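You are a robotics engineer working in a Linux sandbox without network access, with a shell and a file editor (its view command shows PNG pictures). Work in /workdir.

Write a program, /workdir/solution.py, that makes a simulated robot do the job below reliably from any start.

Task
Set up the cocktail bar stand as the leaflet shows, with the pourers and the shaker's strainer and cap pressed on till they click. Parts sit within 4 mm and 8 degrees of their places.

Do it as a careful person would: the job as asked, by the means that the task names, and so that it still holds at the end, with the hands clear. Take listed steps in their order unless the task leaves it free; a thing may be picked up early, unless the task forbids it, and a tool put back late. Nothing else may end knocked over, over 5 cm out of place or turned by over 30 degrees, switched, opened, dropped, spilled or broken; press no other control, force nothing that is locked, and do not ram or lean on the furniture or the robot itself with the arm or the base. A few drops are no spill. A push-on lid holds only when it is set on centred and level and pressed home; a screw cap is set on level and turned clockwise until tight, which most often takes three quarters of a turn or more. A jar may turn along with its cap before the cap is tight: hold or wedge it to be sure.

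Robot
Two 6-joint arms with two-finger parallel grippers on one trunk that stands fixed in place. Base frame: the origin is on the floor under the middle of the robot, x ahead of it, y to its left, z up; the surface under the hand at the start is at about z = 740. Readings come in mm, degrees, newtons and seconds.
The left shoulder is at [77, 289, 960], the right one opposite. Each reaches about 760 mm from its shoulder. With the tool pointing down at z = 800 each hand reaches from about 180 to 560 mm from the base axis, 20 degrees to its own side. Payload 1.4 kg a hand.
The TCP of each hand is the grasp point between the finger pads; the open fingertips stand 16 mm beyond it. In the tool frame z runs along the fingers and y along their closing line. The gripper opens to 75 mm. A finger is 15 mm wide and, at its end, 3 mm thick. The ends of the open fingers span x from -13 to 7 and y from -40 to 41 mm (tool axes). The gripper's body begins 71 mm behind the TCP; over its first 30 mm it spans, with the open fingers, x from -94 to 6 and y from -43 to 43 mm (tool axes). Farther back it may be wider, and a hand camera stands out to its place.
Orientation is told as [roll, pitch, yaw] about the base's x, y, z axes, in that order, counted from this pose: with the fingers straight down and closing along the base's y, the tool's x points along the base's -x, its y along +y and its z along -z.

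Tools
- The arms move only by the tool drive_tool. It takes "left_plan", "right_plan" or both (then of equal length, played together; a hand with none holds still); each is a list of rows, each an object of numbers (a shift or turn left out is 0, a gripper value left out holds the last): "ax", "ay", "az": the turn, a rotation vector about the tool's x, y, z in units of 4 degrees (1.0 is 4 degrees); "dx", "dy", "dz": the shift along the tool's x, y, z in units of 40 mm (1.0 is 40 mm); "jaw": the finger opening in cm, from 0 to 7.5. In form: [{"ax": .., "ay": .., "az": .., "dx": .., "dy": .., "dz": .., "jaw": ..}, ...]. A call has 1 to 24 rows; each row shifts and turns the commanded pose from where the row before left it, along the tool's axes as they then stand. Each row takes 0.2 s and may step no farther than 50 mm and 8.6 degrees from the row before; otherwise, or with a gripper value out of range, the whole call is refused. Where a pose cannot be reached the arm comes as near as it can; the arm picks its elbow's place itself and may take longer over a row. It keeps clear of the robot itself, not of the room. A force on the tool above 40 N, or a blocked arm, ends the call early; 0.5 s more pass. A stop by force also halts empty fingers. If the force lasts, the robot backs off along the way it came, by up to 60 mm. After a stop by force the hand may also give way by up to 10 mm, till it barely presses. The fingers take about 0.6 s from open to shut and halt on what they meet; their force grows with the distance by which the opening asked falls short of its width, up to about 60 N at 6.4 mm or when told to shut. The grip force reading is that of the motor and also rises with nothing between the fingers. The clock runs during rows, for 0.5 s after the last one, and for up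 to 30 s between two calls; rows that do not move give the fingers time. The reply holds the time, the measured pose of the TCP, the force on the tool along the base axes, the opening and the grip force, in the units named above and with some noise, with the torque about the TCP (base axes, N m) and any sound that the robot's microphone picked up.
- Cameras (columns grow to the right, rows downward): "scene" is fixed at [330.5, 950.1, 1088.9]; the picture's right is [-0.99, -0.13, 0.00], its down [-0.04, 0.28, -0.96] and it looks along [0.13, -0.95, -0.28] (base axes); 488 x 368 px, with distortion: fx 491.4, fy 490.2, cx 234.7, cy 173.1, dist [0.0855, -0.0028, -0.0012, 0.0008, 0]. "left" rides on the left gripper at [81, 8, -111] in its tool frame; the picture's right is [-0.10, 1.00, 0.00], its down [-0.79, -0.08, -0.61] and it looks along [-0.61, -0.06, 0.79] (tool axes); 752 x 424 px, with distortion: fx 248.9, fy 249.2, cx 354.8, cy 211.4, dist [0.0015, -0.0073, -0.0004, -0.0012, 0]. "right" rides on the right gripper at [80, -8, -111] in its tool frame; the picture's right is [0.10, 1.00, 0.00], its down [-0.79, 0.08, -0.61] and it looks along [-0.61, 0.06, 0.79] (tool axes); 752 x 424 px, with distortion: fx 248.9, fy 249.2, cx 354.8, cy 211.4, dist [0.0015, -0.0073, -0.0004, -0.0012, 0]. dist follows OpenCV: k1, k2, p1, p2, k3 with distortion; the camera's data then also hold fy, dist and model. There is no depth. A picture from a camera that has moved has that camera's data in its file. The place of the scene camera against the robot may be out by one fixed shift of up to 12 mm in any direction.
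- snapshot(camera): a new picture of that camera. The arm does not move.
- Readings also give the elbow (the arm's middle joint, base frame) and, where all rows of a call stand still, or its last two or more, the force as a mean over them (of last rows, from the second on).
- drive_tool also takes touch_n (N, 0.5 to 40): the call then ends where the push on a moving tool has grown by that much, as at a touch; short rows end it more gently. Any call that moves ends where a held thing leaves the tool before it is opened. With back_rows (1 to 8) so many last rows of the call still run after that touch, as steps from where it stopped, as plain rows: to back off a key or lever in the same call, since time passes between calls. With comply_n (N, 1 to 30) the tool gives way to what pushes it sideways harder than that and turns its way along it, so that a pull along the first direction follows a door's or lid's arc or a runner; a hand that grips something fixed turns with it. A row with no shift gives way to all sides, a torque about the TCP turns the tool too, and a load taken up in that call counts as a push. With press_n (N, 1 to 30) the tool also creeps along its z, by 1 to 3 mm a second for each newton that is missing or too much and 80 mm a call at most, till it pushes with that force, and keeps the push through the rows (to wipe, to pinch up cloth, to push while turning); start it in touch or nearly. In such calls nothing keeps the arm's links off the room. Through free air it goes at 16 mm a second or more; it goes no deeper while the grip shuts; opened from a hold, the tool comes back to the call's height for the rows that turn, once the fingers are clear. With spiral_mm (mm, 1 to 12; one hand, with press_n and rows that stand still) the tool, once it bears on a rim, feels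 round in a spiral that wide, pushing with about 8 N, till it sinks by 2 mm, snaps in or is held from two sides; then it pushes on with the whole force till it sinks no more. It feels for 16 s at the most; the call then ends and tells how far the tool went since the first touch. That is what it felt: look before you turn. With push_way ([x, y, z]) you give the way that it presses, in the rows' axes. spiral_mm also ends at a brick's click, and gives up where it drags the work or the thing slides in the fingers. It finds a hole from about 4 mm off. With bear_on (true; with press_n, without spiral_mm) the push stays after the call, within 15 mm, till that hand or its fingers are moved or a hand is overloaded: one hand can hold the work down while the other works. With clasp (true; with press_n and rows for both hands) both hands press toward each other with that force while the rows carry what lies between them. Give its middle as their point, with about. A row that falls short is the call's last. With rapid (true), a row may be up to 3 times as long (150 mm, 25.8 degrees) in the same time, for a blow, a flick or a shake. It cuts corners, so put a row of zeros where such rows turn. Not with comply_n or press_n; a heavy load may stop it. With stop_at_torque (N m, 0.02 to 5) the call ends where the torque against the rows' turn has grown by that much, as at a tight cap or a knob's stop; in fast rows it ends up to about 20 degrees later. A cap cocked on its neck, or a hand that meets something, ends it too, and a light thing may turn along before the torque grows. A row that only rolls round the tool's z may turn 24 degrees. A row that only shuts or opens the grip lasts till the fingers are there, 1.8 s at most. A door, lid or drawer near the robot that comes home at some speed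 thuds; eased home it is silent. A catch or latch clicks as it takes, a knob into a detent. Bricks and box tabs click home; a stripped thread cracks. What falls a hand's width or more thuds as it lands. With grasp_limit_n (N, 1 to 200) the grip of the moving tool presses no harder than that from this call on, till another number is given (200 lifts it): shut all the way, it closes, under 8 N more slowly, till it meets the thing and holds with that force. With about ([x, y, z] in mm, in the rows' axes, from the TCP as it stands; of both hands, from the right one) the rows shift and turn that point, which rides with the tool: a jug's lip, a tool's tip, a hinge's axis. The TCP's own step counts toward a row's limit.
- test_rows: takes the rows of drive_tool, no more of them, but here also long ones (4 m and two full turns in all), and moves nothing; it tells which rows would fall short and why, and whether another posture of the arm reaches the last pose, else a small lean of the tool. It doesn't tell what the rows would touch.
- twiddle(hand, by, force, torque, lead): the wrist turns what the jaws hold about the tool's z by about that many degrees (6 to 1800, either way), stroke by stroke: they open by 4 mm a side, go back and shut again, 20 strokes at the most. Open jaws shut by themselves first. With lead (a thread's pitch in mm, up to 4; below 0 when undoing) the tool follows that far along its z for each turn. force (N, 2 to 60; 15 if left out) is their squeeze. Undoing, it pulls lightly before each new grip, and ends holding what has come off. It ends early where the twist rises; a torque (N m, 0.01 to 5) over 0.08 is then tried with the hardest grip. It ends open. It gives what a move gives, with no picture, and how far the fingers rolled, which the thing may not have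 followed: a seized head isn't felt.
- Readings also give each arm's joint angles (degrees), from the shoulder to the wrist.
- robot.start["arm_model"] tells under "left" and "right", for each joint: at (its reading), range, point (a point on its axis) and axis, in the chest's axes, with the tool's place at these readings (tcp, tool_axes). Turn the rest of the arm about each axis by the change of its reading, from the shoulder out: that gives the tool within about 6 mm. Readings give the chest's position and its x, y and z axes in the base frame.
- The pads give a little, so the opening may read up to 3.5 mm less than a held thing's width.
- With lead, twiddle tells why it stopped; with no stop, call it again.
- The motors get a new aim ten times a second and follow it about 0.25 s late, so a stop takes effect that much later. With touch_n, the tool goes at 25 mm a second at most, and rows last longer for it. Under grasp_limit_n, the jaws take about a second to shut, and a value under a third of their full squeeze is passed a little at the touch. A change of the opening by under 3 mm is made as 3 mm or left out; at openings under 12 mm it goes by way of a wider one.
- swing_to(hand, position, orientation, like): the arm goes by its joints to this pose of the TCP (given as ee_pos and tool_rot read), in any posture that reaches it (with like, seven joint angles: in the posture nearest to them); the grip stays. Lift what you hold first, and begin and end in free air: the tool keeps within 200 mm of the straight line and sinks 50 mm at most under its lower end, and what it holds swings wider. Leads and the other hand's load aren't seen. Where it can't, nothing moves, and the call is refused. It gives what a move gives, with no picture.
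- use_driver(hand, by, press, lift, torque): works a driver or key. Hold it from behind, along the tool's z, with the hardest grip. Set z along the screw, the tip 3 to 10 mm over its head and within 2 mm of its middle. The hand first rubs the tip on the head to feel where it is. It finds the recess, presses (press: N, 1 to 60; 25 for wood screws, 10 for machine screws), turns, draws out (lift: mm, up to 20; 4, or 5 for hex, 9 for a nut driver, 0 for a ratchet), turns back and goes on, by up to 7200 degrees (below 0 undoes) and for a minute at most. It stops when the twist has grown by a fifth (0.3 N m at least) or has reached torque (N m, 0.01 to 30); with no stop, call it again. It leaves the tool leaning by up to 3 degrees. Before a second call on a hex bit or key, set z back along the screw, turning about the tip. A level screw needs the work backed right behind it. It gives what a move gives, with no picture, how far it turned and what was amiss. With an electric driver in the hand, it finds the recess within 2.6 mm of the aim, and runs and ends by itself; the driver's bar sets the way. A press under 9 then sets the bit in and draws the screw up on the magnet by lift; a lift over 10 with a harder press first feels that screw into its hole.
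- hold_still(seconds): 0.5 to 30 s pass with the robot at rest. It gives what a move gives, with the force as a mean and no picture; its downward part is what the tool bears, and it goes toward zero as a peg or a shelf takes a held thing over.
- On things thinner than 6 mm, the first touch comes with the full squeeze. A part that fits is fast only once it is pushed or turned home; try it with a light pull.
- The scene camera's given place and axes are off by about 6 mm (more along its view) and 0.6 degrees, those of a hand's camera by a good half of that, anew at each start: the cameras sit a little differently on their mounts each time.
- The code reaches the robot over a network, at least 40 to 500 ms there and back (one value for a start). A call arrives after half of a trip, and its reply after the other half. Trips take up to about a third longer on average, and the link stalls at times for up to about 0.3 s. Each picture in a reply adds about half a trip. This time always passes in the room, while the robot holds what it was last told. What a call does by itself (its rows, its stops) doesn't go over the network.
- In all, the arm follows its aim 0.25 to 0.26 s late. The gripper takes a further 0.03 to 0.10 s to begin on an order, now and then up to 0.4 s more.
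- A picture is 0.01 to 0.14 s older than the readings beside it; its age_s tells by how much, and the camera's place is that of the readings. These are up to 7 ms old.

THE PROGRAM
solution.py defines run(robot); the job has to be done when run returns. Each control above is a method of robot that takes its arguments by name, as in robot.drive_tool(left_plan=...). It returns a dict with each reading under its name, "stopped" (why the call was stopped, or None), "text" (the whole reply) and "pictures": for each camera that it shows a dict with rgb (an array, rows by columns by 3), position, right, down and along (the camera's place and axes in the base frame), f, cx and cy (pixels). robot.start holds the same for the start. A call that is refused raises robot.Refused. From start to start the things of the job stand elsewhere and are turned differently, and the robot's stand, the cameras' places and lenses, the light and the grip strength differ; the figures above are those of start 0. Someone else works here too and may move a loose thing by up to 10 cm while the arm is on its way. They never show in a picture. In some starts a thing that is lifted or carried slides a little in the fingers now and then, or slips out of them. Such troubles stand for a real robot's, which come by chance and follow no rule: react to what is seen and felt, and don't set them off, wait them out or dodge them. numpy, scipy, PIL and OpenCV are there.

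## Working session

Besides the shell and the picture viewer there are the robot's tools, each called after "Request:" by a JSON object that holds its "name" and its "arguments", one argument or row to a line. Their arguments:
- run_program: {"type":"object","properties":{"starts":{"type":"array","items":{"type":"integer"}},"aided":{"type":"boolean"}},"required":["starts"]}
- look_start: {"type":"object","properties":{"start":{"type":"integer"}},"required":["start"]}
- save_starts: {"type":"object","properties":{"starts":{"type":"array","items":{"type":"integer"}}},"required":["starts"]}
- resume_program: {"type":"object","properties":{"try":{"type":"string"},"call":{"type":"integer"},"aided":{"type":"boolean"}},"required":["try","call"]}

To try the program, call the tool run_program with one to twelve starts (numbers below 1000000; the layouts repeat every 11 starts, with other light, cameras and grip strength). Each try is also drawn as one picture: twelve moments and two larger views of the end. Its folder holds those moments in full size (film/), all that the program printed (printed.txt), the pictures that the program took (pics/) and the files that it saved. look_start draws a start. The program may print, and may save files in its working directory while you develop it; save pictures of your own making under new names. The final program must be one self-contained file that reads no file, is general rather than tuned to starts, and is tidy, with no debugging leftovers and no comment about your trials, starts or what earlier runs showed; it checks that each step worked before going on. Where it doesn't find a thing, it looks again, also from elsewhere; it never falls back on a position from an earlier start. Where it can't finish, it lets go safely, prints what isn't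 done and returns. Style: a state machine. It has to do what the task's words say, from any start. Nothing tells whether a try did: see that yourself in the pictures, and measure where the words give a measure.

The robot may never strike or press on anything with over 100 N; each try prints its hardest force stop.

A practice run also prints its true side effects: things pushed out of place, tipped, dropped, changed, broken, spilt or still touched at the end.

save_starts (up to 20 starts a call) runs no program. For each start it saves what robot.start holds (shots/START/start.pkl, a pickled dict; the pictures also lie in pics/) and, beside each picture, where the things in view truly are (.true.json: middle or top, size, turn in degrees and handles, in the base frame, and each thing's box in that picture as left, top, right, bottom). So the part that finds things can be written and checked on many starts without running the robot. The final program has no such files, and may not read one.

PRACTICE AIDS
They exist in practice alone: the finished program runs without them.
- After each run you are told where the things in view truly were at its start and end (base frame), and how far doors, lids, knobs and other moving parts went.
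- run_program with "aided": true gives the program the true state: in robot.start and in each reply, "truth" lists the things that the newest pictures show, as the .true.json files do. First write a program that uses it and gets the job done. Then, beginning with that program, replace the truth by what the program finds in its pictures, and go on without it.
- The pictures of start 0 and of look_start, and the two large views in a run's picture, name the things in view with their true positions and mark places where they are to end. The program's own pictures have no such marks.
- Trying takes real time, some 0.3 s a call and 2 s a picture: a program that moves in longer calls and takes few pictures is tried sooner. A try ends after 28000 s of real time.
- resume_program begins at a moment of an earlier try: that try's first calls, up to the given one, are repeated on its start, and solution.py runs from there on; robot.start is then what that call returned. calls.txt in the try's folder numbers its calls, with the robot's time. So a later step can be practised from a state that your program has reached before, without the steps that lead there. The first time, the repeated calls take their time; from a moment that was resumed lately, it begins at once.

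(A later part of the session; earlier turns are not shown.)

```bash
cd /workdir; cat dev/src/b_shapes.py
```

```text
# ---------------------------------------------------------------- the things (mm)

TABLE = 740.


class Board:
    """A wooden block with round holes; its origin is the middle of its top, x to its back."""

    def __init__(self, size, holes, rings=()):
        self.half, self.thickness, self.holes, self.rings = np.array(size[:2]) / 2, size[2], holes, rings
        self.origin, self.axes = np.zeros(3), np.eye(3)

    def put(self, x, y, yaw):
        self.origin, self.axes = np.array([x, y, TABLE + self.thickness]), turn(yaw * UP)

    def local(self, points):
        return (points - self.origin) @ self.axes

    def hole(self, name):
        return self.origin + self.axes @ [*self.holes[name][:2], 0.]

    def distance(self, points):
        outside = np.abs(self.local(points) + [0, 0, self.thickness / 2]) - [*self.half, self.thickness / 2]
        return norm(np.maximum(outside, 0)) + np.minimum(outside.max(-1), 0)

    def edges(self, eye):
        """Points on the edges that can be seen from `eye`, and the edges' directions."""
        points, ways = [], []
        for u, v, radius in (*self.holes.values(), *self.rings):
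            out = heading(np.linspace(0, 2 * np.pi, int(8 + 1.3 * radius), endpoint=False))
            points.append([u, v, 0] + radius * out)
            ways.append(np.cross(UP, out))
        for k, sign in ((0, 1), (0, -1), (1, 1), (1, -1)):
            way = np.eye(3)[1 - k]
            line = sign * self.half[k] * np.eye(3)[k] + np.arange(5 - self.half[1 - k], self.half[1 - k], 10)[:, None] * way
            facing = sign * self.local(eye)[k] > self.half[k] + 20
            for drop in (0, self.thickness)[:1 + facing]:
                points.append(line - drop * UP)
                ways.append(way + 0 * line)
        return self.origin + np.vstack(points) @ self.axes.T, np.vstack(ways) @ self.axes.T


PICK_HOLES = {f'pick {k + 1}': (-39.8, 136.7 - 34.17 * k, 2.25) for k in range(4)}
STAND_SIZE = (150, 320, 30)
STAND_HOLES = {'orange': (36, 122.8, 20.45), 'green': (36, 58.6, 20.45), 'red': (36, -5.6, 20.45),
               'muddler': (38, -59.8, 12.2), 'tin': (34, -119.8, 24.5), 'jar': (-38, -23.5, 24.5),
               'jigger': (-42, -125.8, 16.6), 'stirrer': (-39.8, -77.9, 3.), **PICK_HOLES}
STAND_RINGS = [(u, v, radius + 3.15) for u, v, radius in STAND_HOLES.values() if radius < 5]
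RACK_SIZE = (92, 240, 24)
RACK_HOLES = dict(enumerate([(25.5, -80, 12.2), (25.5, -13.5, 3.), (25.5, 95.5, 2.25), (25.5, 48, 2.25), (-26, -56, 2.25),
                             (-26, -100, 2.25), (-26, 95.5, 5.7), (-26, 43.5, 5.7), (-26, -8, 5.7)]))
LEAFLET_SIZE, LEAFLET_LEAN = (300, 420, 20), np.radians(28)

# A finger in tool axes: its back edge (x, z), and its thickness at the front face (z, y).
FINGER_FRONT = 6.
FINGER_BACK = np.array([(-5, 16), (-8.5, 12), (-14, 6), (-19, 0), (-26, -8), (-32.5, -16), (-40, -23), (-85, -71)])
FINGER_THICKNESS = np.array([(16, 2.5), (8, 4), (0, 5.4), (-10, 7.1), (-22, 11.8), (-48, 22.5), (-56, 25), (-71, 25)])


def finger_back(z):
    return np.interp(-z, -FINGER_BACK[:, 1], FINGER_BACK[:, 0])


def finger_thickness(z):
    return np.interp(-z, -FINGER_THICKNESS[:, 0], FINGER_THICKNESS[:, 1])


def finger_edges(opening):
    """The open fingers' outline as the hand's camera sees it, in tool axes."""
    points, ways = [], []
    for sign in (1, -1):
        gap = opening / 2
        low, high = np.arange(14., -22, -2), np.arange(14., -46, -2)
        lines = [np.c_[finger_back(low), sign * (gap + .05 * np.maximum(-low, 0)), low],
                 np.c_[FINGER_FRONT + 0 * high, sign * (gap + finger_thickness(high)), high]]
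        lines += [np.array([[FINGER_FRONT, sign * (gap + y), 16.] for y in np.linspace(.9, 1.6, 8)]),
                  np.array([[x, sign * gap, 16.] for x in (4, 2, 0, -2, -4)])]
        points += lines
        ways += [unit(np.gradient(line, axis=0)) for line in lines]
    return np.vstack(points), np.vstack(ways)


def hand_outline(opening):
    """Convex pieces of the hand (corners in tool axes) that hide the room from its camera."""
    pieces = [np.array([(x, y, z) for x in (8, -94) for y in (-44, 44) for z in (-64, -110)], float)]
    for sign in (1, -1):
        for heights in ((16, 0, -16), (-16, -40, -71)):
            pieces.append(np.array([(x, sign * (opening / 2 + y), z) for z in heights
                                    for x in (FINGER_FRONT, finger_back(z)) for y in (0, finger_thickness(z))]))
        pieces.append(np.array([(x, sign * (opening / 2 + y), z) for x in (8, -40) for y in (-36, 27) for z in (-56, -71)]))
    return pieces


def arc(height, radius, half_length, half_width, first, last):
    """Profile points (height, radius) on an ellipse, by angle from its bottom."""
    angles = np.radians(np.linspace(first, last, int(abs(last - first) / 7.5) + 1))
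    return list(zip(height - half_length * np.cos(angles), radius + half_width * np.sin(angles)))


class Shape:
    """A turned part: its profile as (height, radius) from the foot up, and the circles that show on it."""

    def __init__(self, profile, rings=()):
        self.profile, self.rings = np.array(profile, float), rings
        self.length, self.radius = self.profile.max(0)
        steps = np.diff(self.profile, axis=0)
        counts = np.ceil(norm(steps) / 2).astype(int)
        self.samples = np.vstack([start + step * (np.arange(n)[:, None] + .5) / n
                                  for start, step, n in zip(self.profile, steps, counts)])
        self.slopes = np.repeat(unit(steps), counts, axis=0)

    def radius_at(self, height):
        return np.interp(height, *self.profile.T)


class Body:
    """A shape with its foot at `foot`, standing along `axis`."""

    def __init__(self, shape, foot, axis=UP):
        self.shape, self.foot, self.axis = shape, np.array(foot, float), np.array(axis, float)

    def at(self, height):
        return self.foot + np.asarray(height, float)[..., None] * self.axis

    @property
    def middle(self):
        return self.at(self.shape.length / 2)

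    def moved(self, rotation, shift, pivot):
        return Body(self.shape, rotation @ (self.foot - pivot) + pivot + shift, rotation @ self.axis)

    def distance(self, points):
        height = (points - self.foot) @ self.axis
        out = norm(points - self.at(height))
        inner = height.clip(0, self.shape.length)
        sideways, endways = out - self.shape.radius_at(inner), np.abs(height - self.shape.length / 2) - self.shape.length / 2
        return np.hypot(sideways.clip(0), endways.clip(0)) + np.maximum(sideways, endways).clip(None, 0)

    def edges(self, eye):
        """Points on the outline seen from `eye` and on the rings, with the edges' directions."""
        level = (eye - self.foot) @ self.axis
        toward = eye - self.at(level)
        away, toward = norm(toward), unit(toward)
        side = np.cross(self.axis, toward)
        (height, radius), (rise, flare) = self.shape.samples.T, self.shape.slopes.T
        cos = (radius - flare / np.maximum(rise, 1e-6) * (height - level)) / max(away, 1e-6)
        rim = np.abs(cos) < 1
        points, ways = [], []
        for sign in (1, -1):
            out = cos[rim, None] * toward + sign * np.sqrt(1 - cos[rim, None] ** 2) * side
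            points.append(self.at(height[rim]) + radius[rim, None] * out)
            ways.append(unit(np.cross(rise[rim, None] * out - flare[rim, None] * self.axis, points[-1] - eye)))
        for height, radius in self.shape.rings:
            angle = np.linspace(0, 2 * np.pi, int(8 + 2.5 * radius), endpoint=False)[:, None]
            out = np.cos(angle) * toward + np.sin(angle) * side
            points.append(self.at(height) + radius * out)
            ways.append(np.cross(self.axis, out))
        points, ways = np.vstack(points), np.vstack(ways)
        seen = ~hidden_by([self], eye, points, -.25)
        return points[seen], ways[seen]


def hidden_by(solids, eye, points, margin=.7):
    """Which of the points lie behind one of the solids."""
    hidden = np.zeros(len(points), bool)
    way = unit(eye - points)
    for solid in solids:
        if isinstance(solid, Board):
            middle, reach, limit = solid.origin, norm(solid.half) + 10, -1.
        else:
            middle, reach, limit = solid.middle, np.hypot(solid.shape.length / 2, solid.shape.radius) + 1, margin
        nearest = dot(middle - points, way)
        near = ~hidden & (nearest > -reach) & (norm(points + nearest[:, None] * way - middle) < reach)
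        if near.any():
            first = np.maximum(nearest[near] - reach, 0)[:, None]
            steps = first + (nearest[near, None] + reach - first) * np.linspace(.1, 1, 40) ** 1.5
            hidden[near] = solid.distance(points[near, None] + steps[..., None] * way[near, None]).min(1) < limit
    return hidden


BOTTLE = Shape([(0, 20), *arc(54, 0, 22, 20, 90, 150), (75, 8.9), (78, 8.7), (88, 8.7), (89, 9.5), (94, 9.5), (95, 8.8)],
               [(0, 20), (95, 5.8), (94.3, 9.4)])
JAR = Shape([(0, 24), (54, 24), (56, 23), (67, 23), (68, 22)], [(0, 24), (56, 23), (67.5, 22.7)])
JIGGER = Shape([(0, 16), (18, 16.3), (50, 21)], [(0, 16), (50, 20.7)])
TIN = Shape([(0, 24), (100, 27.3)], [(0, 24), (100, 27)])
STRAINER = Shape([(0, 30.5), *arc(10, 10, 20, 20.5, 90, 165), (31, 14), (45, 14)], [(0, 30.5), (45, 14)])
CAP = Shape([(0, 18), (20, 17), (24, 14.5)], [(0, 18), (24, 14.5)])
POURER = Shape([(0, 5), (12, 5.7), (12.1, 10), (23, 10), (28, 2.5), (45, 2)], [(0, 5), (12, 5.7), (12.1, 10), (23, 10), (45, 2)])
MUDDLER = Shape([(0, 12), (25, 12), (50, 8), (80, 7), (125, 10), *arc(134, 0, 8, 10.3, 90, 180)], [(0, 12)])
STIRRER = Shape([(0, 2.7), (132, 2.7), *arc(140.5, 0, 8.5, 8.5, 22.5, 180)], [(0, 2.7)])
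PICK = Shape([(0, 1.8), (69.5, 1.8), *arc(80, 0, 10.5, 7, 15, 180)], [(0, 1.8)])

# Colours as the two contrasts with the table's colour (see View.contrast), and their spreads.
COLOURS = {'red': (1.2, .27, .4, .25), 'orange': (.75, .65, .22, .22), 'green': (-.85, 0, .35, .3),
           'brass': (.2, .62, .15, .18), 'olive': (-.35, .42, .2, .2), 'walnut': (.45, .36, .14, .14),
           'steel': (-.18, -.26, .09, .14), 'paper': (-.2, -.35, .1, .15), 'pine': (-.04, .16, .06, .08)}


class Kind:
    """A kind of part: its shape, how many there are, and the heights on it that show its colour."""

    def __init__(self, shape, colour, heights, count=1, floor=TABLE, lies=False, rim=0):
        self.shape, self.colour, self.heights, self.rim = shape, colour, heights, rim
        self.count, self.floor, self.lies = count, floor, lies

    def standing(self, x, y):
        return Body(self.shape, [x, y, self.floor])

    def lying(self, x, y, yaw):
        """On its side on the table, its middle over (x, y) and its top toward the heading `yaw`."""
        height, radius = self.shape.profile.T
        slopes = np.linspace(-.3, .3, 61)
        lifts = (radius + slopes[:, None] * (.45 * self.shape.length - height)).max(1)
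        slope = slopes[lifts.argmin()]
        axis = unit(heading(np.float64(yaw)) + slope * UP)
        middle = [x, y, TABLE + lifts.min() + slope * .05 * self.shape.length]
        return Body(self.shape, middle - axis * self.shape.length / 2, axis)


RACK_FLOOR = 744.
KINDS = {'orange': Kind(BOTTLE, 'orange', (20, 62, 82)), 'green': Kind(BOTTLE, 'green', (20, 62, 82)),
         'red': Kind(BOTTLE, 'red', (20, 62, 82)), 'jar': Kind(JAR, 'brass', (58, 68)),
         'tin': Kind(TIN, 'steel', (100,), rim=27), 'strainer': Kind(STRAINER, 'steel', (30, 45), rim=14),
         'jigger': Kind(JIGGER, 'steel', (50,), rim=20.5), 'cap': Kind(CAP, 'steel', (24,), rim=14.5),
         'muddler': Kind(MUDDLER, 'walnut', (45, 90, 132), floor=RACK_FLOOR),
         'stirrer': Kind(STIRRER, 'steel', (141,), floor=RACK_FLOOR),
         'pick': Kind(PICK, 'olive', (79,), count=4, floor=RACK_FLOOR),
         'pourer': Kind(POURER, 'brass', (18,), count=3, lies=True)}
```

```bash
cd /workdir; cat dev/src/c_view.py dev/src/d_calib.py
```

```text
# ---------------------------------------------------------------- pictures and edge fitting

def sample(image, pixels):
    flat = pixels.reshape(-1, 2).astype(np.float32)
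    padded = np.pad(flat, ((0, -len(flat) % 256), (0, 0))).reshape(-1, 256, 2)
    values = cv2.remap(image, padded, None, cv2.INTER_LINEAR)
    return values.reshape(padded.shape[0] * 256, -1)[:len(flat)].reshape(*pixels.shape[:-1], -1)


def edge_field(contrast, faint=.035):
    """Edge strength, from 0 to 1, times (cos, sin) of twice the gradient's angle."""
    light = 8 * (cv2.blur(contrast[..., 0], (7, 7))[..., None] + .3)
    gx, gy = cv2.Sobel(contrast, -1, 1, 0) / light, cv2.Sobel(contrast, -1, 0, 1) / light
    field = np.dstack([(gx * gx - gy * gy).sum(2), 2 * (gx * gy).sum(2)])
    return field / (norm(field)[..., None] + faint ** 2)


class View:
    """A picture of a hand's camera, with the best estimate of where the camera was."""

    def __init__(self, picture, side, joints, opening):
        self.rgb = np.ascontiguousarray(picture['rgb'][..., :3])
        self.focal = np.array([picture['f'], picture.get('fy', picture['f'])])
        self.centre = np.array([picture['cx'], picture['cy']])
        self.lens = np.array(picture.get('dist', np.zeros(5)))
        self.side, self.joints, self.opening = side, joints, opening
        self.eye = self.axes = self.free = self.wood = None
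        self.cache = {}

    def like(self, rgb):
        """Another picture of the same camera, with nothing masked."""
        other = copy.copy(self)
        other.rgb, other.free, other.cache = rgb, np.ones_like(self.free), {}
        return other

    def pixels(self, local):
        xy = local[..., :2] / np.maximum(local[..., 2:], 1.)
        x, y = xy[..., 0], xy[..., 1]
        r2 = np.minimum(x * x + y * y, 4.)
        k1, k2, p1, p2, k3 = self.lens
        gain = 1 + r2 * (k1 + r2 * (k2 + r2 * k3))
        return self.centre + self.focal * np.stack([x * gain + 2 * p1 * x * y + p2 * (r2 + 2 * x * x),
                                                    y * gain + 2 * p2 * x * y + p1 * (r2 + 2 * y * y)], -1)

    def project(self, points):
        return self.pixels((points - self.eye) @ self.axes)

    def mask_hand(self, mount_place, mount_axes):
        free = np.zeros(self.rgb.shape[:2], np.uint8)
        free[1:-1, 1:-1] = 1
        for piece in hand_outline(self.opening):
            corners = self.pixels((piece - mount_place) @ mount_axes)
            cv2.fillConvexPoly(free, cv2.convexHull(corners.round().astype(np.int32)), 0)
        self.free = cv2.erode(free, np.ones((7, 7), np.uint8))

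    def shows(self, points):
        column, row = np.moveaxis(self.project(points).round(), -1, 0)
        height, width = self.free.shape
        inside = self.free[row.clip(0, height - 1).astype(int), column.clip(0, width - 1).astype(int)] > 0
        return inside & (unit(points - self.eye) @ self.axes[:, 2] > .4)

    def learn_wood(self):
        """The table's colour in this picture; all other colours are told against it."""
        grid = np.mgrid[200:700:20, -500:560:20, TABLE:TABLE + 1].reshape(3, -1).T
        colours = sample(self.rgb, self.project(grid[self.shows(grid)].reshape(-1, 3)).reshape(-1, 2)).astype(float)
        colours = colours[colours.sum(1) >= np.percentile(colours.sum(1), 35)]
        self.wood = np.median(colours, 0)

    def contrast(self):
        """Brightness, and the two ways in which a colour can differ from the table's, weighted for edges."""
        if 'contrast' not in self.cache:
            mix = np.array([[1 / 3, 1 / 3, 1 / 3], [1.6, -1.6, 0], [.5, .5, -1]]) / self.wood
            self.cache['contrast'] = cv2.GaussianBlur(cv2.transform(self.rgb.astype(np.float32), mix), (0, 0), .6)
        return self.cache['contrast']

    def likeness(self, colour):
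        """How much each pixel looks like one of the COLOURS, from 0 to 1."""
        if colour not in self.cache:
            image = self.contrast()
            hue = image[..., 1:] / (image[..., :1] + .1)
            *centre, wide, high = COLOURS[colour]
            match = np.exp(-.5 * (((hue - np.float32(centre)) / np.float32([wide, high])) ** 2).sum(2))
            self.cache[colour] = cv2.GaussianBlur(match / (match + .25) * 1.25 * self.free, (0, 0), 1.2)
        return self.cache[colour]

    def edge_field(self, blur):
        if 'field' not in self.cache:
            self.cache['field'] = edge_field(self.contrast()) * self.free[..., None]
        if blur not in self.cache:
            self.cache[blur] = cv2.GaussianBlur(self.cache['field'], (0, 0), blur)
        return self.cache[blur]

    def normals(self, points, ways):
        along = unit(self.project(points + .05 * ways) - self.project(points))
        return along[..., ::-1] * [1, -1]

    def motion(self, points, pivot):
        """How the points' pixels move with a turn about `pivot` and a shift of what they lie on."""
        shift = np.stack([self.project(points + .01 * step) - self.project(points) for step in np.eye(3)], -1) / .01
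        return np.concatenate([np.cross((points - pivot)[:, None], shift), shift], -1)


def doubled(normals):
    x, y = normals[..., 0], normals[..., 1]
    return np.stack([x * x - y * y, 2 * x * y], -1)


def search_edges(view, points, ways, pivot, spread, blurs):
    """The turn and shift, drawn from the covariance `spread`, that best lays the edges on the picture's."""
    pixels, motion = view.project(points), view.motion(points, pivot)
    wanted = doubled(view.normals(points, ways))
    mean, now = np.zeros(6), spread
    for k, blur in enumerate(blurs):
        twists = RNG.multivariate_normal(mean, now, 400 if k else 1200, method='eigh')
        moved = pixels + (twists @ motion.reshape(-1, 6).T).reshape(len(twists), -1, 2)
        score = np.einsum('tpc,pc->t', sample(view.edge_field(blur), moved), wanted)
        best = twists[np.argsort(-score)[:12]]
        mean = best[:4].mean(0)
        now = np.cov(best.T) + spread * .1 ** (1 + .5 * k)
    return mean


def refine_edges(view, points, ways, pivot, spread, start, widths=(1.6, 1.1, .8, .6, .5, .5)):
    """Fit edges to a fraction of a pixel. Gives the twist, what the picture tells of it, and the share found."""
    normals = view.normals(points, ways)
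    slope = np.einsum('pc,pck->pk', normals, view.motion(points, pivot))
    offsets = np.arange(-6, 6.1, .5)
    lines = sample(view.contrast(), view.project(points)[:, None] + offsets[:, None] * normals[:, None])
    strength = norm(lines[:, 2:] - lines[:, :-2]) / (lines[..., 0].mean(1, keepdims=True) + .3)
    before, here, after = strength[:, :-2], strength[:, 1:-1], strength[:, 2:]
    places = offsets[2:-2] + .25 * (before - after) / np.minimum(before - 2 * here + after, -1e-6)
    peaks = np.where((here > before) & (here >= after), here ** 2 / (here ** 2 + .04 ** 2), 0)
    prior, twist = np.linalg.inv(spread), np.zeros(6)
    for width in widths:
        pull = peaks / (1 + ((places - (slope @ twist)[:, None]) / width) ** 2) ** 2
        nearest = pull.argmax(1)[:, None]
        weight, target = np.take_along_axis(pull, nearest, 1), np.take_along_axis(places, nearest, 1)
        weighted = slope * weight / (EDGE_NOISE * width / widths[-1]) ** 2
        information = weighted.T @ slope
        twist = np.linalg.solve(information + prior, (weighted.T @ target)[:, 0] - prior @ start)
    return twist, information, float(weight.mean())


EDGE_NOISE = .7


def fit_edges(view, edges, pivot, spread, blurs=(), rounds=2):
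    """Fit a rigid thing. `edges(rotation, shift)` gives its visible edges after that move about `pivot`."""
    twist, information, found = np.zeros(6), np.zeros((6, 6)), 0.
    stages = [blurs[:3], blurs[3:]] if len(blurs) > 3 else [blurs] * bool(blurs)
    for k, stage in enumerate(stages + [None] * rounds):
        points, ways = edges(turn(twist[:3]), twist[3:])
        if len(points) < 8:
            return np.zeros(6), np.zeros((6, 6)), 0.
        if stage:
            step = search_edges(view, points, ways, pivot + twist[3:], spread * .1 ** k, stage)
        else:
            step, information, found = refine_edges(view, points, ways, pivot + twist[3:], spread, twist)
        twist = np.r_[turn_of(turn(step[:3]) @ turn(twist[:3])), twist[3:] + step[3:]]
    return twist, information, found


# ---------------------------------------------------------------- where the hands truly are

def camera_mount(start, side):
    """The camera's place and axes in the tool's frame, as the robot tells them."""
    picture = start['pictures'][side]
    tool = read_axes(start[f'{side}_tool_rot'])
    return tool.T @ (np.array(picture['position']) - start[f'{side}_ee_pos']), tool.T @ picture_axes(picture)


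def read_axes(roll_pitch_yaw):
    return Rotation.from_euler('xyz', roll_pitch_yaw, degrees=True).as_matrix() @ FINGERS_DOWN


def picture_axes(picture):
    return Rotation.from_matrix(np.array([picture['right'], picture['down'], picture['along']]).T).as_matrix()


class Calibration:
    """Each joint's offset and the stand's place, fitted to all sightings of the stand."""

    # Per arm: six joint offsets, the hand's twist and the base's tilt; then the hand's and the base's shift.
    PRIOR = np.r_[np.radians([0, -.2, .65, 0, 0, 0, 0, -.65, 0, 0, -.4, 0]), .8, 0, -.9, 0, 0, 0]
    SPREAD = np.r_[np.radians([1., .5, .6, 2., 2., 2.5, .2, .2, .2, .3, .3, .01]), .8, .8, 1., 8, 5, 3]
    FIRST = {'left': 3, 'right': 21}
    SAG = np.radians([0, .04, 0, .55, .3, 0])
    WIND_UP = np.array([.5, .1, .07, .1, .04, .09])
    PLAY = np.radians([.08, .06, .06, .1, .12, .12])

    def __init__(self, start, stand):
        self.stand = stand
        self.told_mount = {side: camera_mount(start, side) for side in SIGN}
        self.mount = dict(self.told_mount)
        self.prior = np.r_[500., 0., 0., self.PRIOR, self.PRIOR]
        self.spread = np.r_[30., 30., .03, self.SPREAD, self.SPREAD]
        self.state, self.covariance = self.prior.copy(), np.diag(self.spread ** 2)
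        self.sightings = {side: [] for side in SIGN}

    def flexed(self, side, read, lag=0.):
        """The read angles with what gravity and the motors' pull (command less reading) add to them."""
        return read + self.SAG * gravity_torque(side, read) - np.clip(self.WIND_UP * lag, -.004, .004)

    def errors(self, side, state=None):
        """Joint offsets, the hand's turn and shift, and the base's turn and shift."""
        values = (self.state if state is None else state)[self.FIRST[side]:]
        return values[:6], turn(values[6:9]), values[12:15], turn(values[9:12]), values[15:18]

    def tool(self, side, flexed, state=None):
        offsets, twist, hand_shift, tilt, base_shift = self.errors(side, state)
        tcp, axes, _ = forward(side, flexed + offsets)
        return (tcp + axes @ hand_shift - arm_base(side)) @ tilt.T + arm_base(side) + base_shift, tilt @ axes @ twist

    def joints_for(self, side, tcp, axes):
        """The readings at which the tool truly has this pose."""
        offsets, twist, hand_shift, tilt, base_shift = self.errors(side)
        axes = tilt.T @ axes @ twist.T
        tcp = (tcp - base_shift - arm_base(side)) @ tilt + arm_base(side) - axes @ hand_shift
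        flexed = inverse(side, tcp, axes) - offsets
        return 2 * flexed - self.flexed(side, flexed)

    def camera(self, side, flexed, state=None):
        tcp, axes = self.tool(side, flexed, state)
        return tcp + axes @ self.mount[side][0], axes @ self.mount[side][1]

    def pose_view(self, view):
        view.eye, view.axes = self.camera(view.side, view.joints)

    def fit_mount(self, views):
        """The open fingers, which stand still in all of a camera's pictures, show how the camera sits."""
        first = views[0]
        still = first.like(np.sort([view.rgb for view in views], axis=0)[len(views) * 2 // 3])
        still.eye, still.axes = self.told_mount[first.side]
        points, ways = finger_edges(first.opening)
        twist, _, found = fit_edges(still, lambda rotation, shift: ((points - still.eye) @ rotation.T + still.eye + shift,
                                                                    ways @ rotation.T),
                                    still.eye, np.diag([.004] * 3 + [3.5] * 3) ** 2, (3, 2, 1.2))
        if found > .4:
            back = turn(-twist[:3])
            self.mount[first.side] = still.eye - back @ twist[3:], back @ still.axes
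        return found > .4

    def misfit(self, side, joints, seen_place, seen_axes, state):
        """Turn and shift from the stand's modelled place to where each sighting puts it."""
        eye, axes = self.camera(side, joints, state)
        place = eye + np.einsum('nij,nj->ni', axes, seen_place)
        return np.c_[turn_of(axes @ seen_axes @ turn(-state[2] * UP)), place - [*state[:2], self.stand.origin[2]]]

    def linearise(self, side, *sighting):
        first, size = self.FIRST[side], len(self.state)
        misfit = self.misfit(side, *sighting, self.state)
        slope = np.zeros((len(misfit), 6, size))
        for k in (0, 1, 2, *range(first, first + len(self.PRIOR))):
            slope[..., k] = (self.misfit(side, *sighting, self.state + 1e-5 * np.eye(size)[k]) - misfit) / 1e-5
        play = slope[..., first:first + 6] * self.PLAY
        return misfit, slope, play @ play.transpose(0, 2, 1) + np.diag([.001] * 3 + [.3] * 3) ** 2

    def doubt(self, view):
        """Covariance of the stand's place as this view will find it."""
        seen = view.axes.T @ (self.stand.origin - view.eye), view.axes.T @ self.stand.axes
        _, slope, play = self.linearise(view.side, view.joints[None], seen[0][None], seen[1][None])
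        return slope[0] @ self.covariance @ slope[0].T + play[0]

    def add(self, view, twist, information):
        seen = view.axes.T @ (self.stand.origin + twist[3:] - view.eye), view.axes.T @ turn(twist[:3]) @ self.stand.axes
        self.sightings[view.side].append((view.joints, *seen, information))

    def update(self, rounds=2):
        for _ in range(rounds):
            normal, pull = np.diag(self.spread ** -2.), (self.prior - self.state) / self.spread ** 2
            for side, sightings in self.sightings.items():
                if sightings:
                    *sighting, information = map(np.array, zip(*sightings))
                    misfit, slope, play = self.linearise(side, *sighting)
                    weight = np.linalg.solve(np.eye(6) + information @ play, information)
                    weight /= np.sqrt(1 + np.einsum('ni,nij,nj->n', misfit, weight, misfit) / 12)[:, None, None]
                    normal += np.einsum('nik,nil->kl', slope, weight @ slope)
                    pull -= np.einsum('nik,ni->k', weight @ slope, misfit)
            self.covariance = np.linalg.inv(normal)
            self.state = self.state + self.covariance @ pull
        self.stand.put(*self.state[:3])

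    def guess_stand(self, views):
        """The stand is the dark oblong on the table."""
        grid = np.mgrid[200:800:5, -500:500:5, 0:1][..., 0].transpose(1, 2, 0) + [0, 0, TABLE + self.stand.thickness]
        total = sum(view.shows(grid) * np.clip(1 - (sample(view.rgb, view.project(grid)) / view.wood)[..., 1], -.1, .5)
                    for view in views)
        dark = (total / (1. + sum(view.shows(grid) for view in views))).astype(np.float32)
        patch = np.mgrid[-200:205:5, -200:205:5, 0:1][..., 0].transpose(1, 2, 0)
        best = -np.inf
        for yaw in np.radians(np.arange(-40, 41, 10)):
            outside = (np.abs(patch @ turn(yaw * UP))[..., :2] - self.stand.half).max(-1)
            kernel = (outside < 0) - .7 * ((outside > 5) & (outside < 35))
            score = cv2.filter2D(dark, -1, kernel.astype(np.float32))[25:-10, 20:-20]
            if score.max() > best:
                best = score.max()
                self.prior[:3] = *grid[25:-10, 20:-20][np.unravel_index(score.argmax(), score.shape)][:2], yaw
        self.state[:3] = self.prior[:3]
        self.stand.put(*self.prior[:3])

    def sight_stand(self, view, hidden=None):
        """Fit the stand in a view, and move the view to agree with it. Tells whether that worked."""
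        self.pose_view(view)

        def edges(rotation, shift):
            eye = (view.eye - self.stand.origin - shift) @ rotation + self.stand.origin
            points, ways = self.stand.edges(eye)
            points, ways = (points - self.stand.origin) @ rotation.T + self.stand.origin + shift, ways @ rotation.T
            good = view.shows(points) & (norm(points - view.eye) < 600) & (unit(points - view.eye)[:, 2] < -.3)
            if hidden:
                good[good] = ~hidden(view.eye, points[good])
            return points[good], ways[good]

        points = edges(np.eye(3), np.zeros(3))[0]
        if len(points) < 60:
            return False
        spread = 2 * self.doubt(view)
        motion = view.motion(points, self.stand.origin)
        slip = np.sqrt(((motion @ spread) * motion).sum() / len(points))
        blurs = (7, 5, 4, 3, 2, 1.2) if slip > 8 else (3, 2, 1.2) if slip > 3 else (1.5, 1.2)
        twist, information, found = fit_edges(view, edges, self.stand.origin, spread, blurs)
        view.dbg = (len(points), slip, found)
        if found < .4:
            return False
        self.add(view, twist, information)
        back = turn(-twist[:3])
        view.eye, view.axes = back @ (view.eye - self.stand.origin - twist[3:]) + self.stand.origin, back @ view.axes
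        return True
```

```bash
cd /workdir; cat dev/src/e_find.py; cat dev/dv.py; cat dev/du.py; cat dev/build.py
```

```text
# ---------------------------------------------------------------- finding the parts

CELL = 3


def view_weight(view, points):
    return view.shows(points) * np.minimum(300 / norm(points - view.eye), 1.3) ** 2


def floor_grid(area):
    """Points over ((x0, x1), (y0, y1)); x grows with the column and y with the row."""
    return np.mgrid[area[0][0]:area[0][1]:CELL, area[1][0]:area[1][1]:CELL, 0:1][..., 0].T.astype(np.float32)


def overhead(views, grid, wanted):
    """Maps of the grid, averaged over the views. `wanted` holds (level, colour); without colour it is the edges."""
    totals, weights = dict.fromkeys(wanted, 0.), {level: .3 for level, _ in wanted}
    for view in views:
        for level in weights:
            points = grid + np.float32(level * UP)
            pixels, weight = view.project(points), np.float32(view_weight(view, points))[..., None]
            weights[level] = weights[level] + weight
            for colour in {colour for at, colour in wanted if at == level}:
                image = sample(view.likeness(colour), pixels) if colour else edge_field(sample(view.contrast(), pixels))
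                totals[level, colour] = totals[level, colour] + weight * image
        view.cache.clear()
    return {key: total / weights[key[0]] for key, total in totals.items()}


def match_outline(field, points, ways):
    """How well level edges, given about their origin, fit an overhead edge map at each cell."""
    reach = int(np.abs(points[:, :2]).max() / CELL) + 2
    kernel = np.zeros((2 * reach + 1, 2 * reach + 1, 2), np.float32)
    column, row = (points[:, :2] / CELL).round().astype(int).T + reach
    np.add.at(kernel, (row, column), -doubled(ways) / len(points))
    return sum(cv2.filter2D(cv2.GaussianBlur(field[..., k], (0, 0), .6), -1, kernel[..., k]) for k in (0, 1))


def best_cell(grid, score_at, yaws):
    """The x, y and yaw with the highest score."""
    scores = np.array([score_at(yaw) for yaw in yaws])
    k, row, column = np.unravel_index(scores.argmax(), scores.shape)
    return *grid[row, column, :2], yaws[k]


def find_rack(views, stand):
    rack = Board(RACK_SIZE, RACK_HOLES)
    grid, level = floor_grid(((250, 800), (-700, 700))), TABLE + rack.thickness
    maps = overhead(views, grid, [(level, None), (level, 'pine')])
    pine = cv2.blur(maps[level, 'pine'], (25, 25)) * (stand.distance(grid + level * UP) > 35)
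    points, ways = rack.edges(UP)
    rack.put(*best_cell(grid, lambda yaw: pine ** .5 * match_outline(maps[level, None], points @ turn(-yaw * UP),
                                                                     ways @ turn(-yaw * UP)), np.radians(np.arange(-60, 61, 1.5))))
    return rack


def find_leaflet(views, stand):
    """The leaflet leans back behind the stand; its foot is where the table ends and paper begins."""
    grid = floor_grid(((stand.origin[0] + 50, 1000), (-700, 700)))
    paper = overhead(views, grid, [(TABLE, 'paper')])[TABLE, 'paper']
    patch = floor_grid(((-240, 241), (-240, 241)))

    def score_at(yaw):
        back, left = np.moveaxis(patch @ turn(yaw * UP), -1, 0)[:2]
        inside = (back > 0) & (np.abs(left) < LEAFLET_SIZE[1] / 2)
        return cv2.filter2D(paper, -1, np.float32((2. * inside - 1) * (np.abs(back) < 20) * (np.abs(left) < 235)))

    x, y, yaw = best_cell(grid, score_at, np.radians(np.arange(-30, 31, 2)))
    leaflet = Board(LEAFLET_SIZE, {})
    leaflet.axes = turn(yaw * UP) @ turn([0, LEAFLET_LEAN - np.pi / 2, 0])
    leaflet.origin = [x, y, TABLE] + leaflet.axes[:, 0] * leaflet.half[0]
    return leaflet


def likely_spots(views, searches, area, solids):
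    """For each (kind, lying) the places where the views agree on its colour and on its rim."""
    grid = floor_grid(area)
    levels = {(kind, lying): [round(z / 2) * 2 for z in (kind.lying(0, 0, 0) if lying else kind.standing(0, 0)).at(kind.heights)[:, 2]]
              for kind, lying in searches}
    wanted = [(level, kind.colour) for kind, lying in searches for level in levels[kind, lying]]
    maps = overhead(views, grid, wanted + [(levels[kind, lying][-1], None) for kind, lying in searches if kind.rim and not lying])
    spots = {}
    for kind, lying in searches:
        colour = np.mean([maps[level, kind.colour] for level in levels[kind, lying]], axis=0)
        score = cv2.GaussianBlur(colour, (0, 0), .3 + kind.shape.radius / 10)
        if kind.rim and not lying:
            out = heading(np.linspace(0, 2 * np.pi, 90, endpoint=False))
            score = (.3 + score) * match_outline(maps[levels[kind, lying][-1], None], kind.rim * out, np.cross(UP, out))
        else:
            score = score - .8 * cv2.GaussianBlur(colour, (0, 0), 3 + kind.shape.radius / 2)
        for solid in solids:
            score *= solid.distance(grid + (levels[kind, lying][0] if kind.floor > TABLE else TABLE + 12) * UP) > 5
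        peaks = (score == cv2.dilate(score, np.ones((9, 9)))) & (score > .02)
        spots[kind, lying] = grid[peaks][np.argsort(-score[peaks])[:5 + 2 * kind.count], :2]
    return spots


def find_parts(views, searches, area, solids):
    """Candidates (score, kind, body), best first, from colour and outline in several views."""
    trials = []
    for (kind, lying), spots in likely_spots(views, searches, area, solids).items():
        for x, y in spots:
            if lying:
                bodies = [kind.lying(x, y, yaw) for yaw in np.radians(np.arange(0, 360, 15))]
                trials += [(kind, body.moved(np.eye(3), (body.middle - body.at(np.mean(kind.heights))) * [1, 1, 0], 0))
                           for body in bodies]
            else:
                trials.append((kind, kind.standing(x, y)))
    if not trials:
        return []
    shifts = np.mgrid[-8:8.1:2, -8:8.1:2, 0:1].reshape(3, -1).T
    closeness = np.array([view_weight(view, np.array([body.at(np.max(kind.heights)) for kind, body in trials]))
                          for view in views])
    closeness *= closeness >= np.sort(closeness, axis=0)[-min(6, len(views))]
    totals, weights = np.zeros((len(trials), len(shifts))), np.full(len(trials), .4)
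    for view, close in zip(views, closeness):
        for k in np.flatnonzero(close):
            kind, body = trials[k]
            points, ways = body.edges(view.eye)
            seen = view.shows(points) & (points[:, 2] > TABLE + 25 * (kind.floor > TABLE and body.axis[2] > .5) - 5)
            if seen.sum() > 10:
                weight = close[k] * seen.mean()
                pixels = view.project(points[seen]) + (view.project(body.middle + shifts) - view.project(body.middle))[:, None]
                outline = dot(sample(view.edge_field(1.5), pixels), doubled(view.normals(points[seen], ways[seen]))).mean(1)
                colour = sample(view.likeness(kind.colour), view.project(body.at(kind.heights) + shifts[:, None])).mean((1, 2))
                totals[k] += weight * outline.clip(0) * (.3 + colour)
                weights[k] += weight
        view.cache.clear()
    scores = totals / weights[:, None]
    return sorted(((score.max(), kind, body.moved(np.eye(3), shifts[score.argmax()], 0))
                   for score, (kind, body) in zip(scores, trials)), key=lambda found: -found[0])
import sys,os,pickle,time; sys.path.insert(0,'/workdir/dev'); exec(open('/workdir/dev/build.py').read())
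from sol import *
import sol
from du import grid,jpg,srun,snaps,mount
np.set_printoptions(precision=2,suppress=True,linewidth=170)
def draw(v,pts,col=(0,255,255),k=3,box=None,im=None):
    u=v.project(pts)
    if box is None: box=np.r_[u.min(0)-12,u.max(0)+12].astype(int).clip(0,[751,423,752,424])
    if im is None: im=cv2.resize(v.rgb[box[1]:box[3],box[0]:box[2]],None,fx=k,fy=k,interpolation=cv2.INTER_CUBIC)
    for p in (u-box[:2]+.5)*k-.5: cv2.circle(im,tuple((p*8).round().astype(int).tolist()),6,col,-1,8,3)
    return im
def up(im): return np.ascontiguousarray(im[::-1,::-1])
def oldviews(run):
    V=[]
    for s in snaps(run):
        if s['cam']=='scene': continue
        Rm,tm=mount(s['side']);R=s['Rc']@Rm.T
        v=View(s['pic'],s['side'],inverse(s['side'],s['pc']-R@tm,R),s['w']);v.eye,v.axes=s['pc'],s['Rc'];v.cq=s['cq'];v.truth=s['r'].get('truth');v.tag=s['tag']
        v.mask_hand(tm,Rm);v.learn_wood();V.append(v)
    return V
def calibrated(run,i,verbose=False,n=99):
    start=pickle.load(open(f'/workdir/shots/{i}/start.pkl','rb'));stand=Board(STAND_SIZE,STAND_HOLES,STAND_RINGS);C=Calibration(start,stand)
    V=[]
    for s in snaps(run)[:n]:
        if s['cam']=='scene': continue
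        tm,Rm=C.told_mount[s['side']];R=s['Rc']@Rm.T
        V.append(mkview(C,s))
    for side in SIGN: assert C.fit_mount([v for v in V if v.side==side][:10])
    for v in V: v.mask_hand(*C.mount[v.side])
    C.guess_stand(V)
    if verbose: print('guess',C.prior[:3])
    def seen(v): C.pose_view(v);p=stand.edges(v.eye)[0];return (v.shows(p)/norm(p-v.eye)).sum()
    todo=sorted(V,key=seen,reverse=True)
    for _ in range(2):
        rest=[]
        for v in todo:
            v.dbg=None
            if C.sight_stand(v): C.update(3 if len(C.sightings[v.side])<3 else 1);v.ok=True
            else: rest.append(v);v.ok=False
            v.cache={}
            if verbose and v.dbg: print(V.index(v),v.ok,np.array(v.dbg))
        todo=rest
    for v in todo: C.pose_view(v);v.dbg=v.dbg or (0,0,0)
    return C,V

def mkview(C,s):
    tm,Rm=C.told_mount[s['side']];R=s['Rc']@Rm.T;q=inverse(s['side'],s['pc']-R@tm,R)
    v=View(s['pic'],s['side'],C.flexed(s['side'],q,0 if s['cq'] is None else s['cq']-q),s['w']);v.truth=s['r'].get('truth');v.tag=s['tag'];C.pose_view(v);v.mask_hand(*C.mount[v.side])
    try: v.learn_wood()
    except Exception: v.wood=np.array([150.,110,75])
    return v
def rect(v,foot,axis,R,H,k=5,h0=-5):
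    side=unit(np.cross(axis,v.eye-foot));h,r=np.mgrid[H:h0:-1/k,-R:R:1/k]
    im=cv2.remap(v.rgb,v.project(foot+h[...,None]*axis+r[...,None]*side).astype(np.float32),None,cv2.INTER_CUBIC)
    for a in range(0,int(H),10):
        y=int((H-a)*k);im[y,:8]=255;im[y,-8:]=255;cv2.putText(im,str(a),(9,y+4),0,.35,(255,255,0))
    for a in range(-int(R//5)*5,int(R),5): im[-6-6*(a%10==0):,int((R+a)*k)]=255
    return im
def truths(V,i):
    T={}
    L=[t for v in V for t in (v.truth or [])]
    import glob,json
    for t in L: T[(t['name'],round(t['centre'][0]/15),round(t['centre'][1]/15))]=t
    out=[]
    for t in T.values():
        if not any(o['name']==t['name'] and np.hypot(*(np.array(o['centre'])-t['centre'])[:2])<8 for o in out): out.append(t)
    return out
def kind(n): return n.split()[0] if 'bottle' in n else n.split()[-1]
def load(i):
    C,V=pickle.load(open(f'/tmp/cal{i}.pkl','rb'));T=truths(V,i);w=pickle.load(open(f'/tmp/w{i}.pkl','rb'))
    for t in T: c=np.array(t['centre'][:2]);t['xy']=c+np.r_[1,(c-[480,0])/300]@w;t['kind']=kind(t['name'])
    return C,V,T
import sys; sys.path.insert(0,'/workdir/dev')
from lib1 import *
def snaps(run):
    L=pickle.load(open(f'/workdir/runs/{run}/log.pkl','rb'))
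    S=[l for l in L if l['kind']=='snap']
    for s in S:
        s['pic']=c=s['r']['pictures'][s['cam']]
        s['Rc']=Rot.from_matrix(np.array([c['right'],c['down'],c['along']]).T).as_matrix(); s['pc']=np.array(c['position'],float)
    return S
def proj(c,R,p,X):
    Y=(X-p)@R; z=np.maximum(Y[...,2],1); x=Y[...,0]/z; y=Y[...,1]/z; r2=np.minimum(x*x+y*y,4); k1,k2,p1,p2,k3=c['dist']
    g=1+k1*r2+k2*r2*r2
    return np.stack([c['f']*(x*g+2*p1*x*y+p2*(r2+2*x*x))+c['cx'],c['fy']*(y*g+p1*(r2+2*y*y)+2*p2*x*y)+c['cy']],-1)
def rays(c,u):
    K=np.array([[c['f'],0,c['cx']],[0,c['fy'],c['cy']],[0,0,1]])
    v=cv2.undistortPointsIter(np.asarray(u,float).reshape(-1,1,2),K,np.array(c['dist'],float),None,None,(3,30,1e-9)).reshape(-1,2)
    return np.c_[v,np.ones(len(v))]
def samp(im,u):
    sh=u.shape[:-1]; u=u.reshape(sh[0],-1,2).astype(np.float32)
    return cv2.remap(im,u[...,0],u[...,1],cv2.INTER_CUBIC).reshape(*sh,-1)
def ortho(c,R,p,z,x0,x1,y0,y1,k):
    X,Y=np.meshgrid(np.arange(x1,x0,-1/k),np.arange(y1,y0,-1/k),indexing='ij')
    return samp(c['rgb'],proj(c,R,p,np.stack([X,Y,X*0+z],-1)))
def show(name,im): cv2.imwrite(f'/workdir/v/{name}.png',np.ascontiguousarray(np.clip(im,0,255).astype(np.uint8)[...,::-1]))
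def grid(ims,cols):
    H=max(i.shape[0] for i in ims);W=max(i.shape[1] for i in ims)
    ims=[np.pad(i,((0,H-i.shape[0]),(0,W-i.shape[1]),(0,0))) for i in ims]
    while len(ims)%cols: ims.append(np.zeros_like(ims[0]))
    return np.vstack([np.hstack(ims[i:i+cols]) for i in range(0,len(ims),cols)])
def jac(side,q):
    p,R=fk(side,q);J=[]
    for d in np.eye(6):
        p2,R2=fk(side,q+1e-5*d);J.append(np.r_[(p2-p)/1e-5/1000,Rot.from_matrix(R2@R.T).as_rotvec()/1e-5])
    return np.array(J).T
def mount(side):
    sg=1 if side=='left' else -1
    r=np.array([-.0985*sg,.9951,0]);a=np.array([-.6089,-.0597*sg,.791]);return Rot.from_matrix(np.array([r,np.cross(a,r),a]).T).as_matrix(),np.array([80.3,7.6*sg,-110.4])
def srun(i): return ('010' if i<4 else '011')+f'_start{i}'
def jpg(im,name='a'): cv2.imwrite(f'/workdir/v/{name}.jpg',np.ascontiguousarray(np.clip(im,0,255).astype(np.uint8)[...,::-1]),[1,90])
import glob,os
_s=''.join(open(f).read() for f in sorted(glob.glob('/workdir/dev/src/[a-z]_*.py')))
if not os.path.exists('/workdir/dev/sol.py') or open('/workdir/dev/sol.py').read()!=_s:
    open(f'/tmp/sol{os.getpid()}.py','w').write(_s);os.system(f'cp /tmp/sol{os.getpid()}.py /workdir/dev/.sol{os.getpid()} && mv /workdir/dev/.sol{os.getpid()} /workdir/dev/sol.py')
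```

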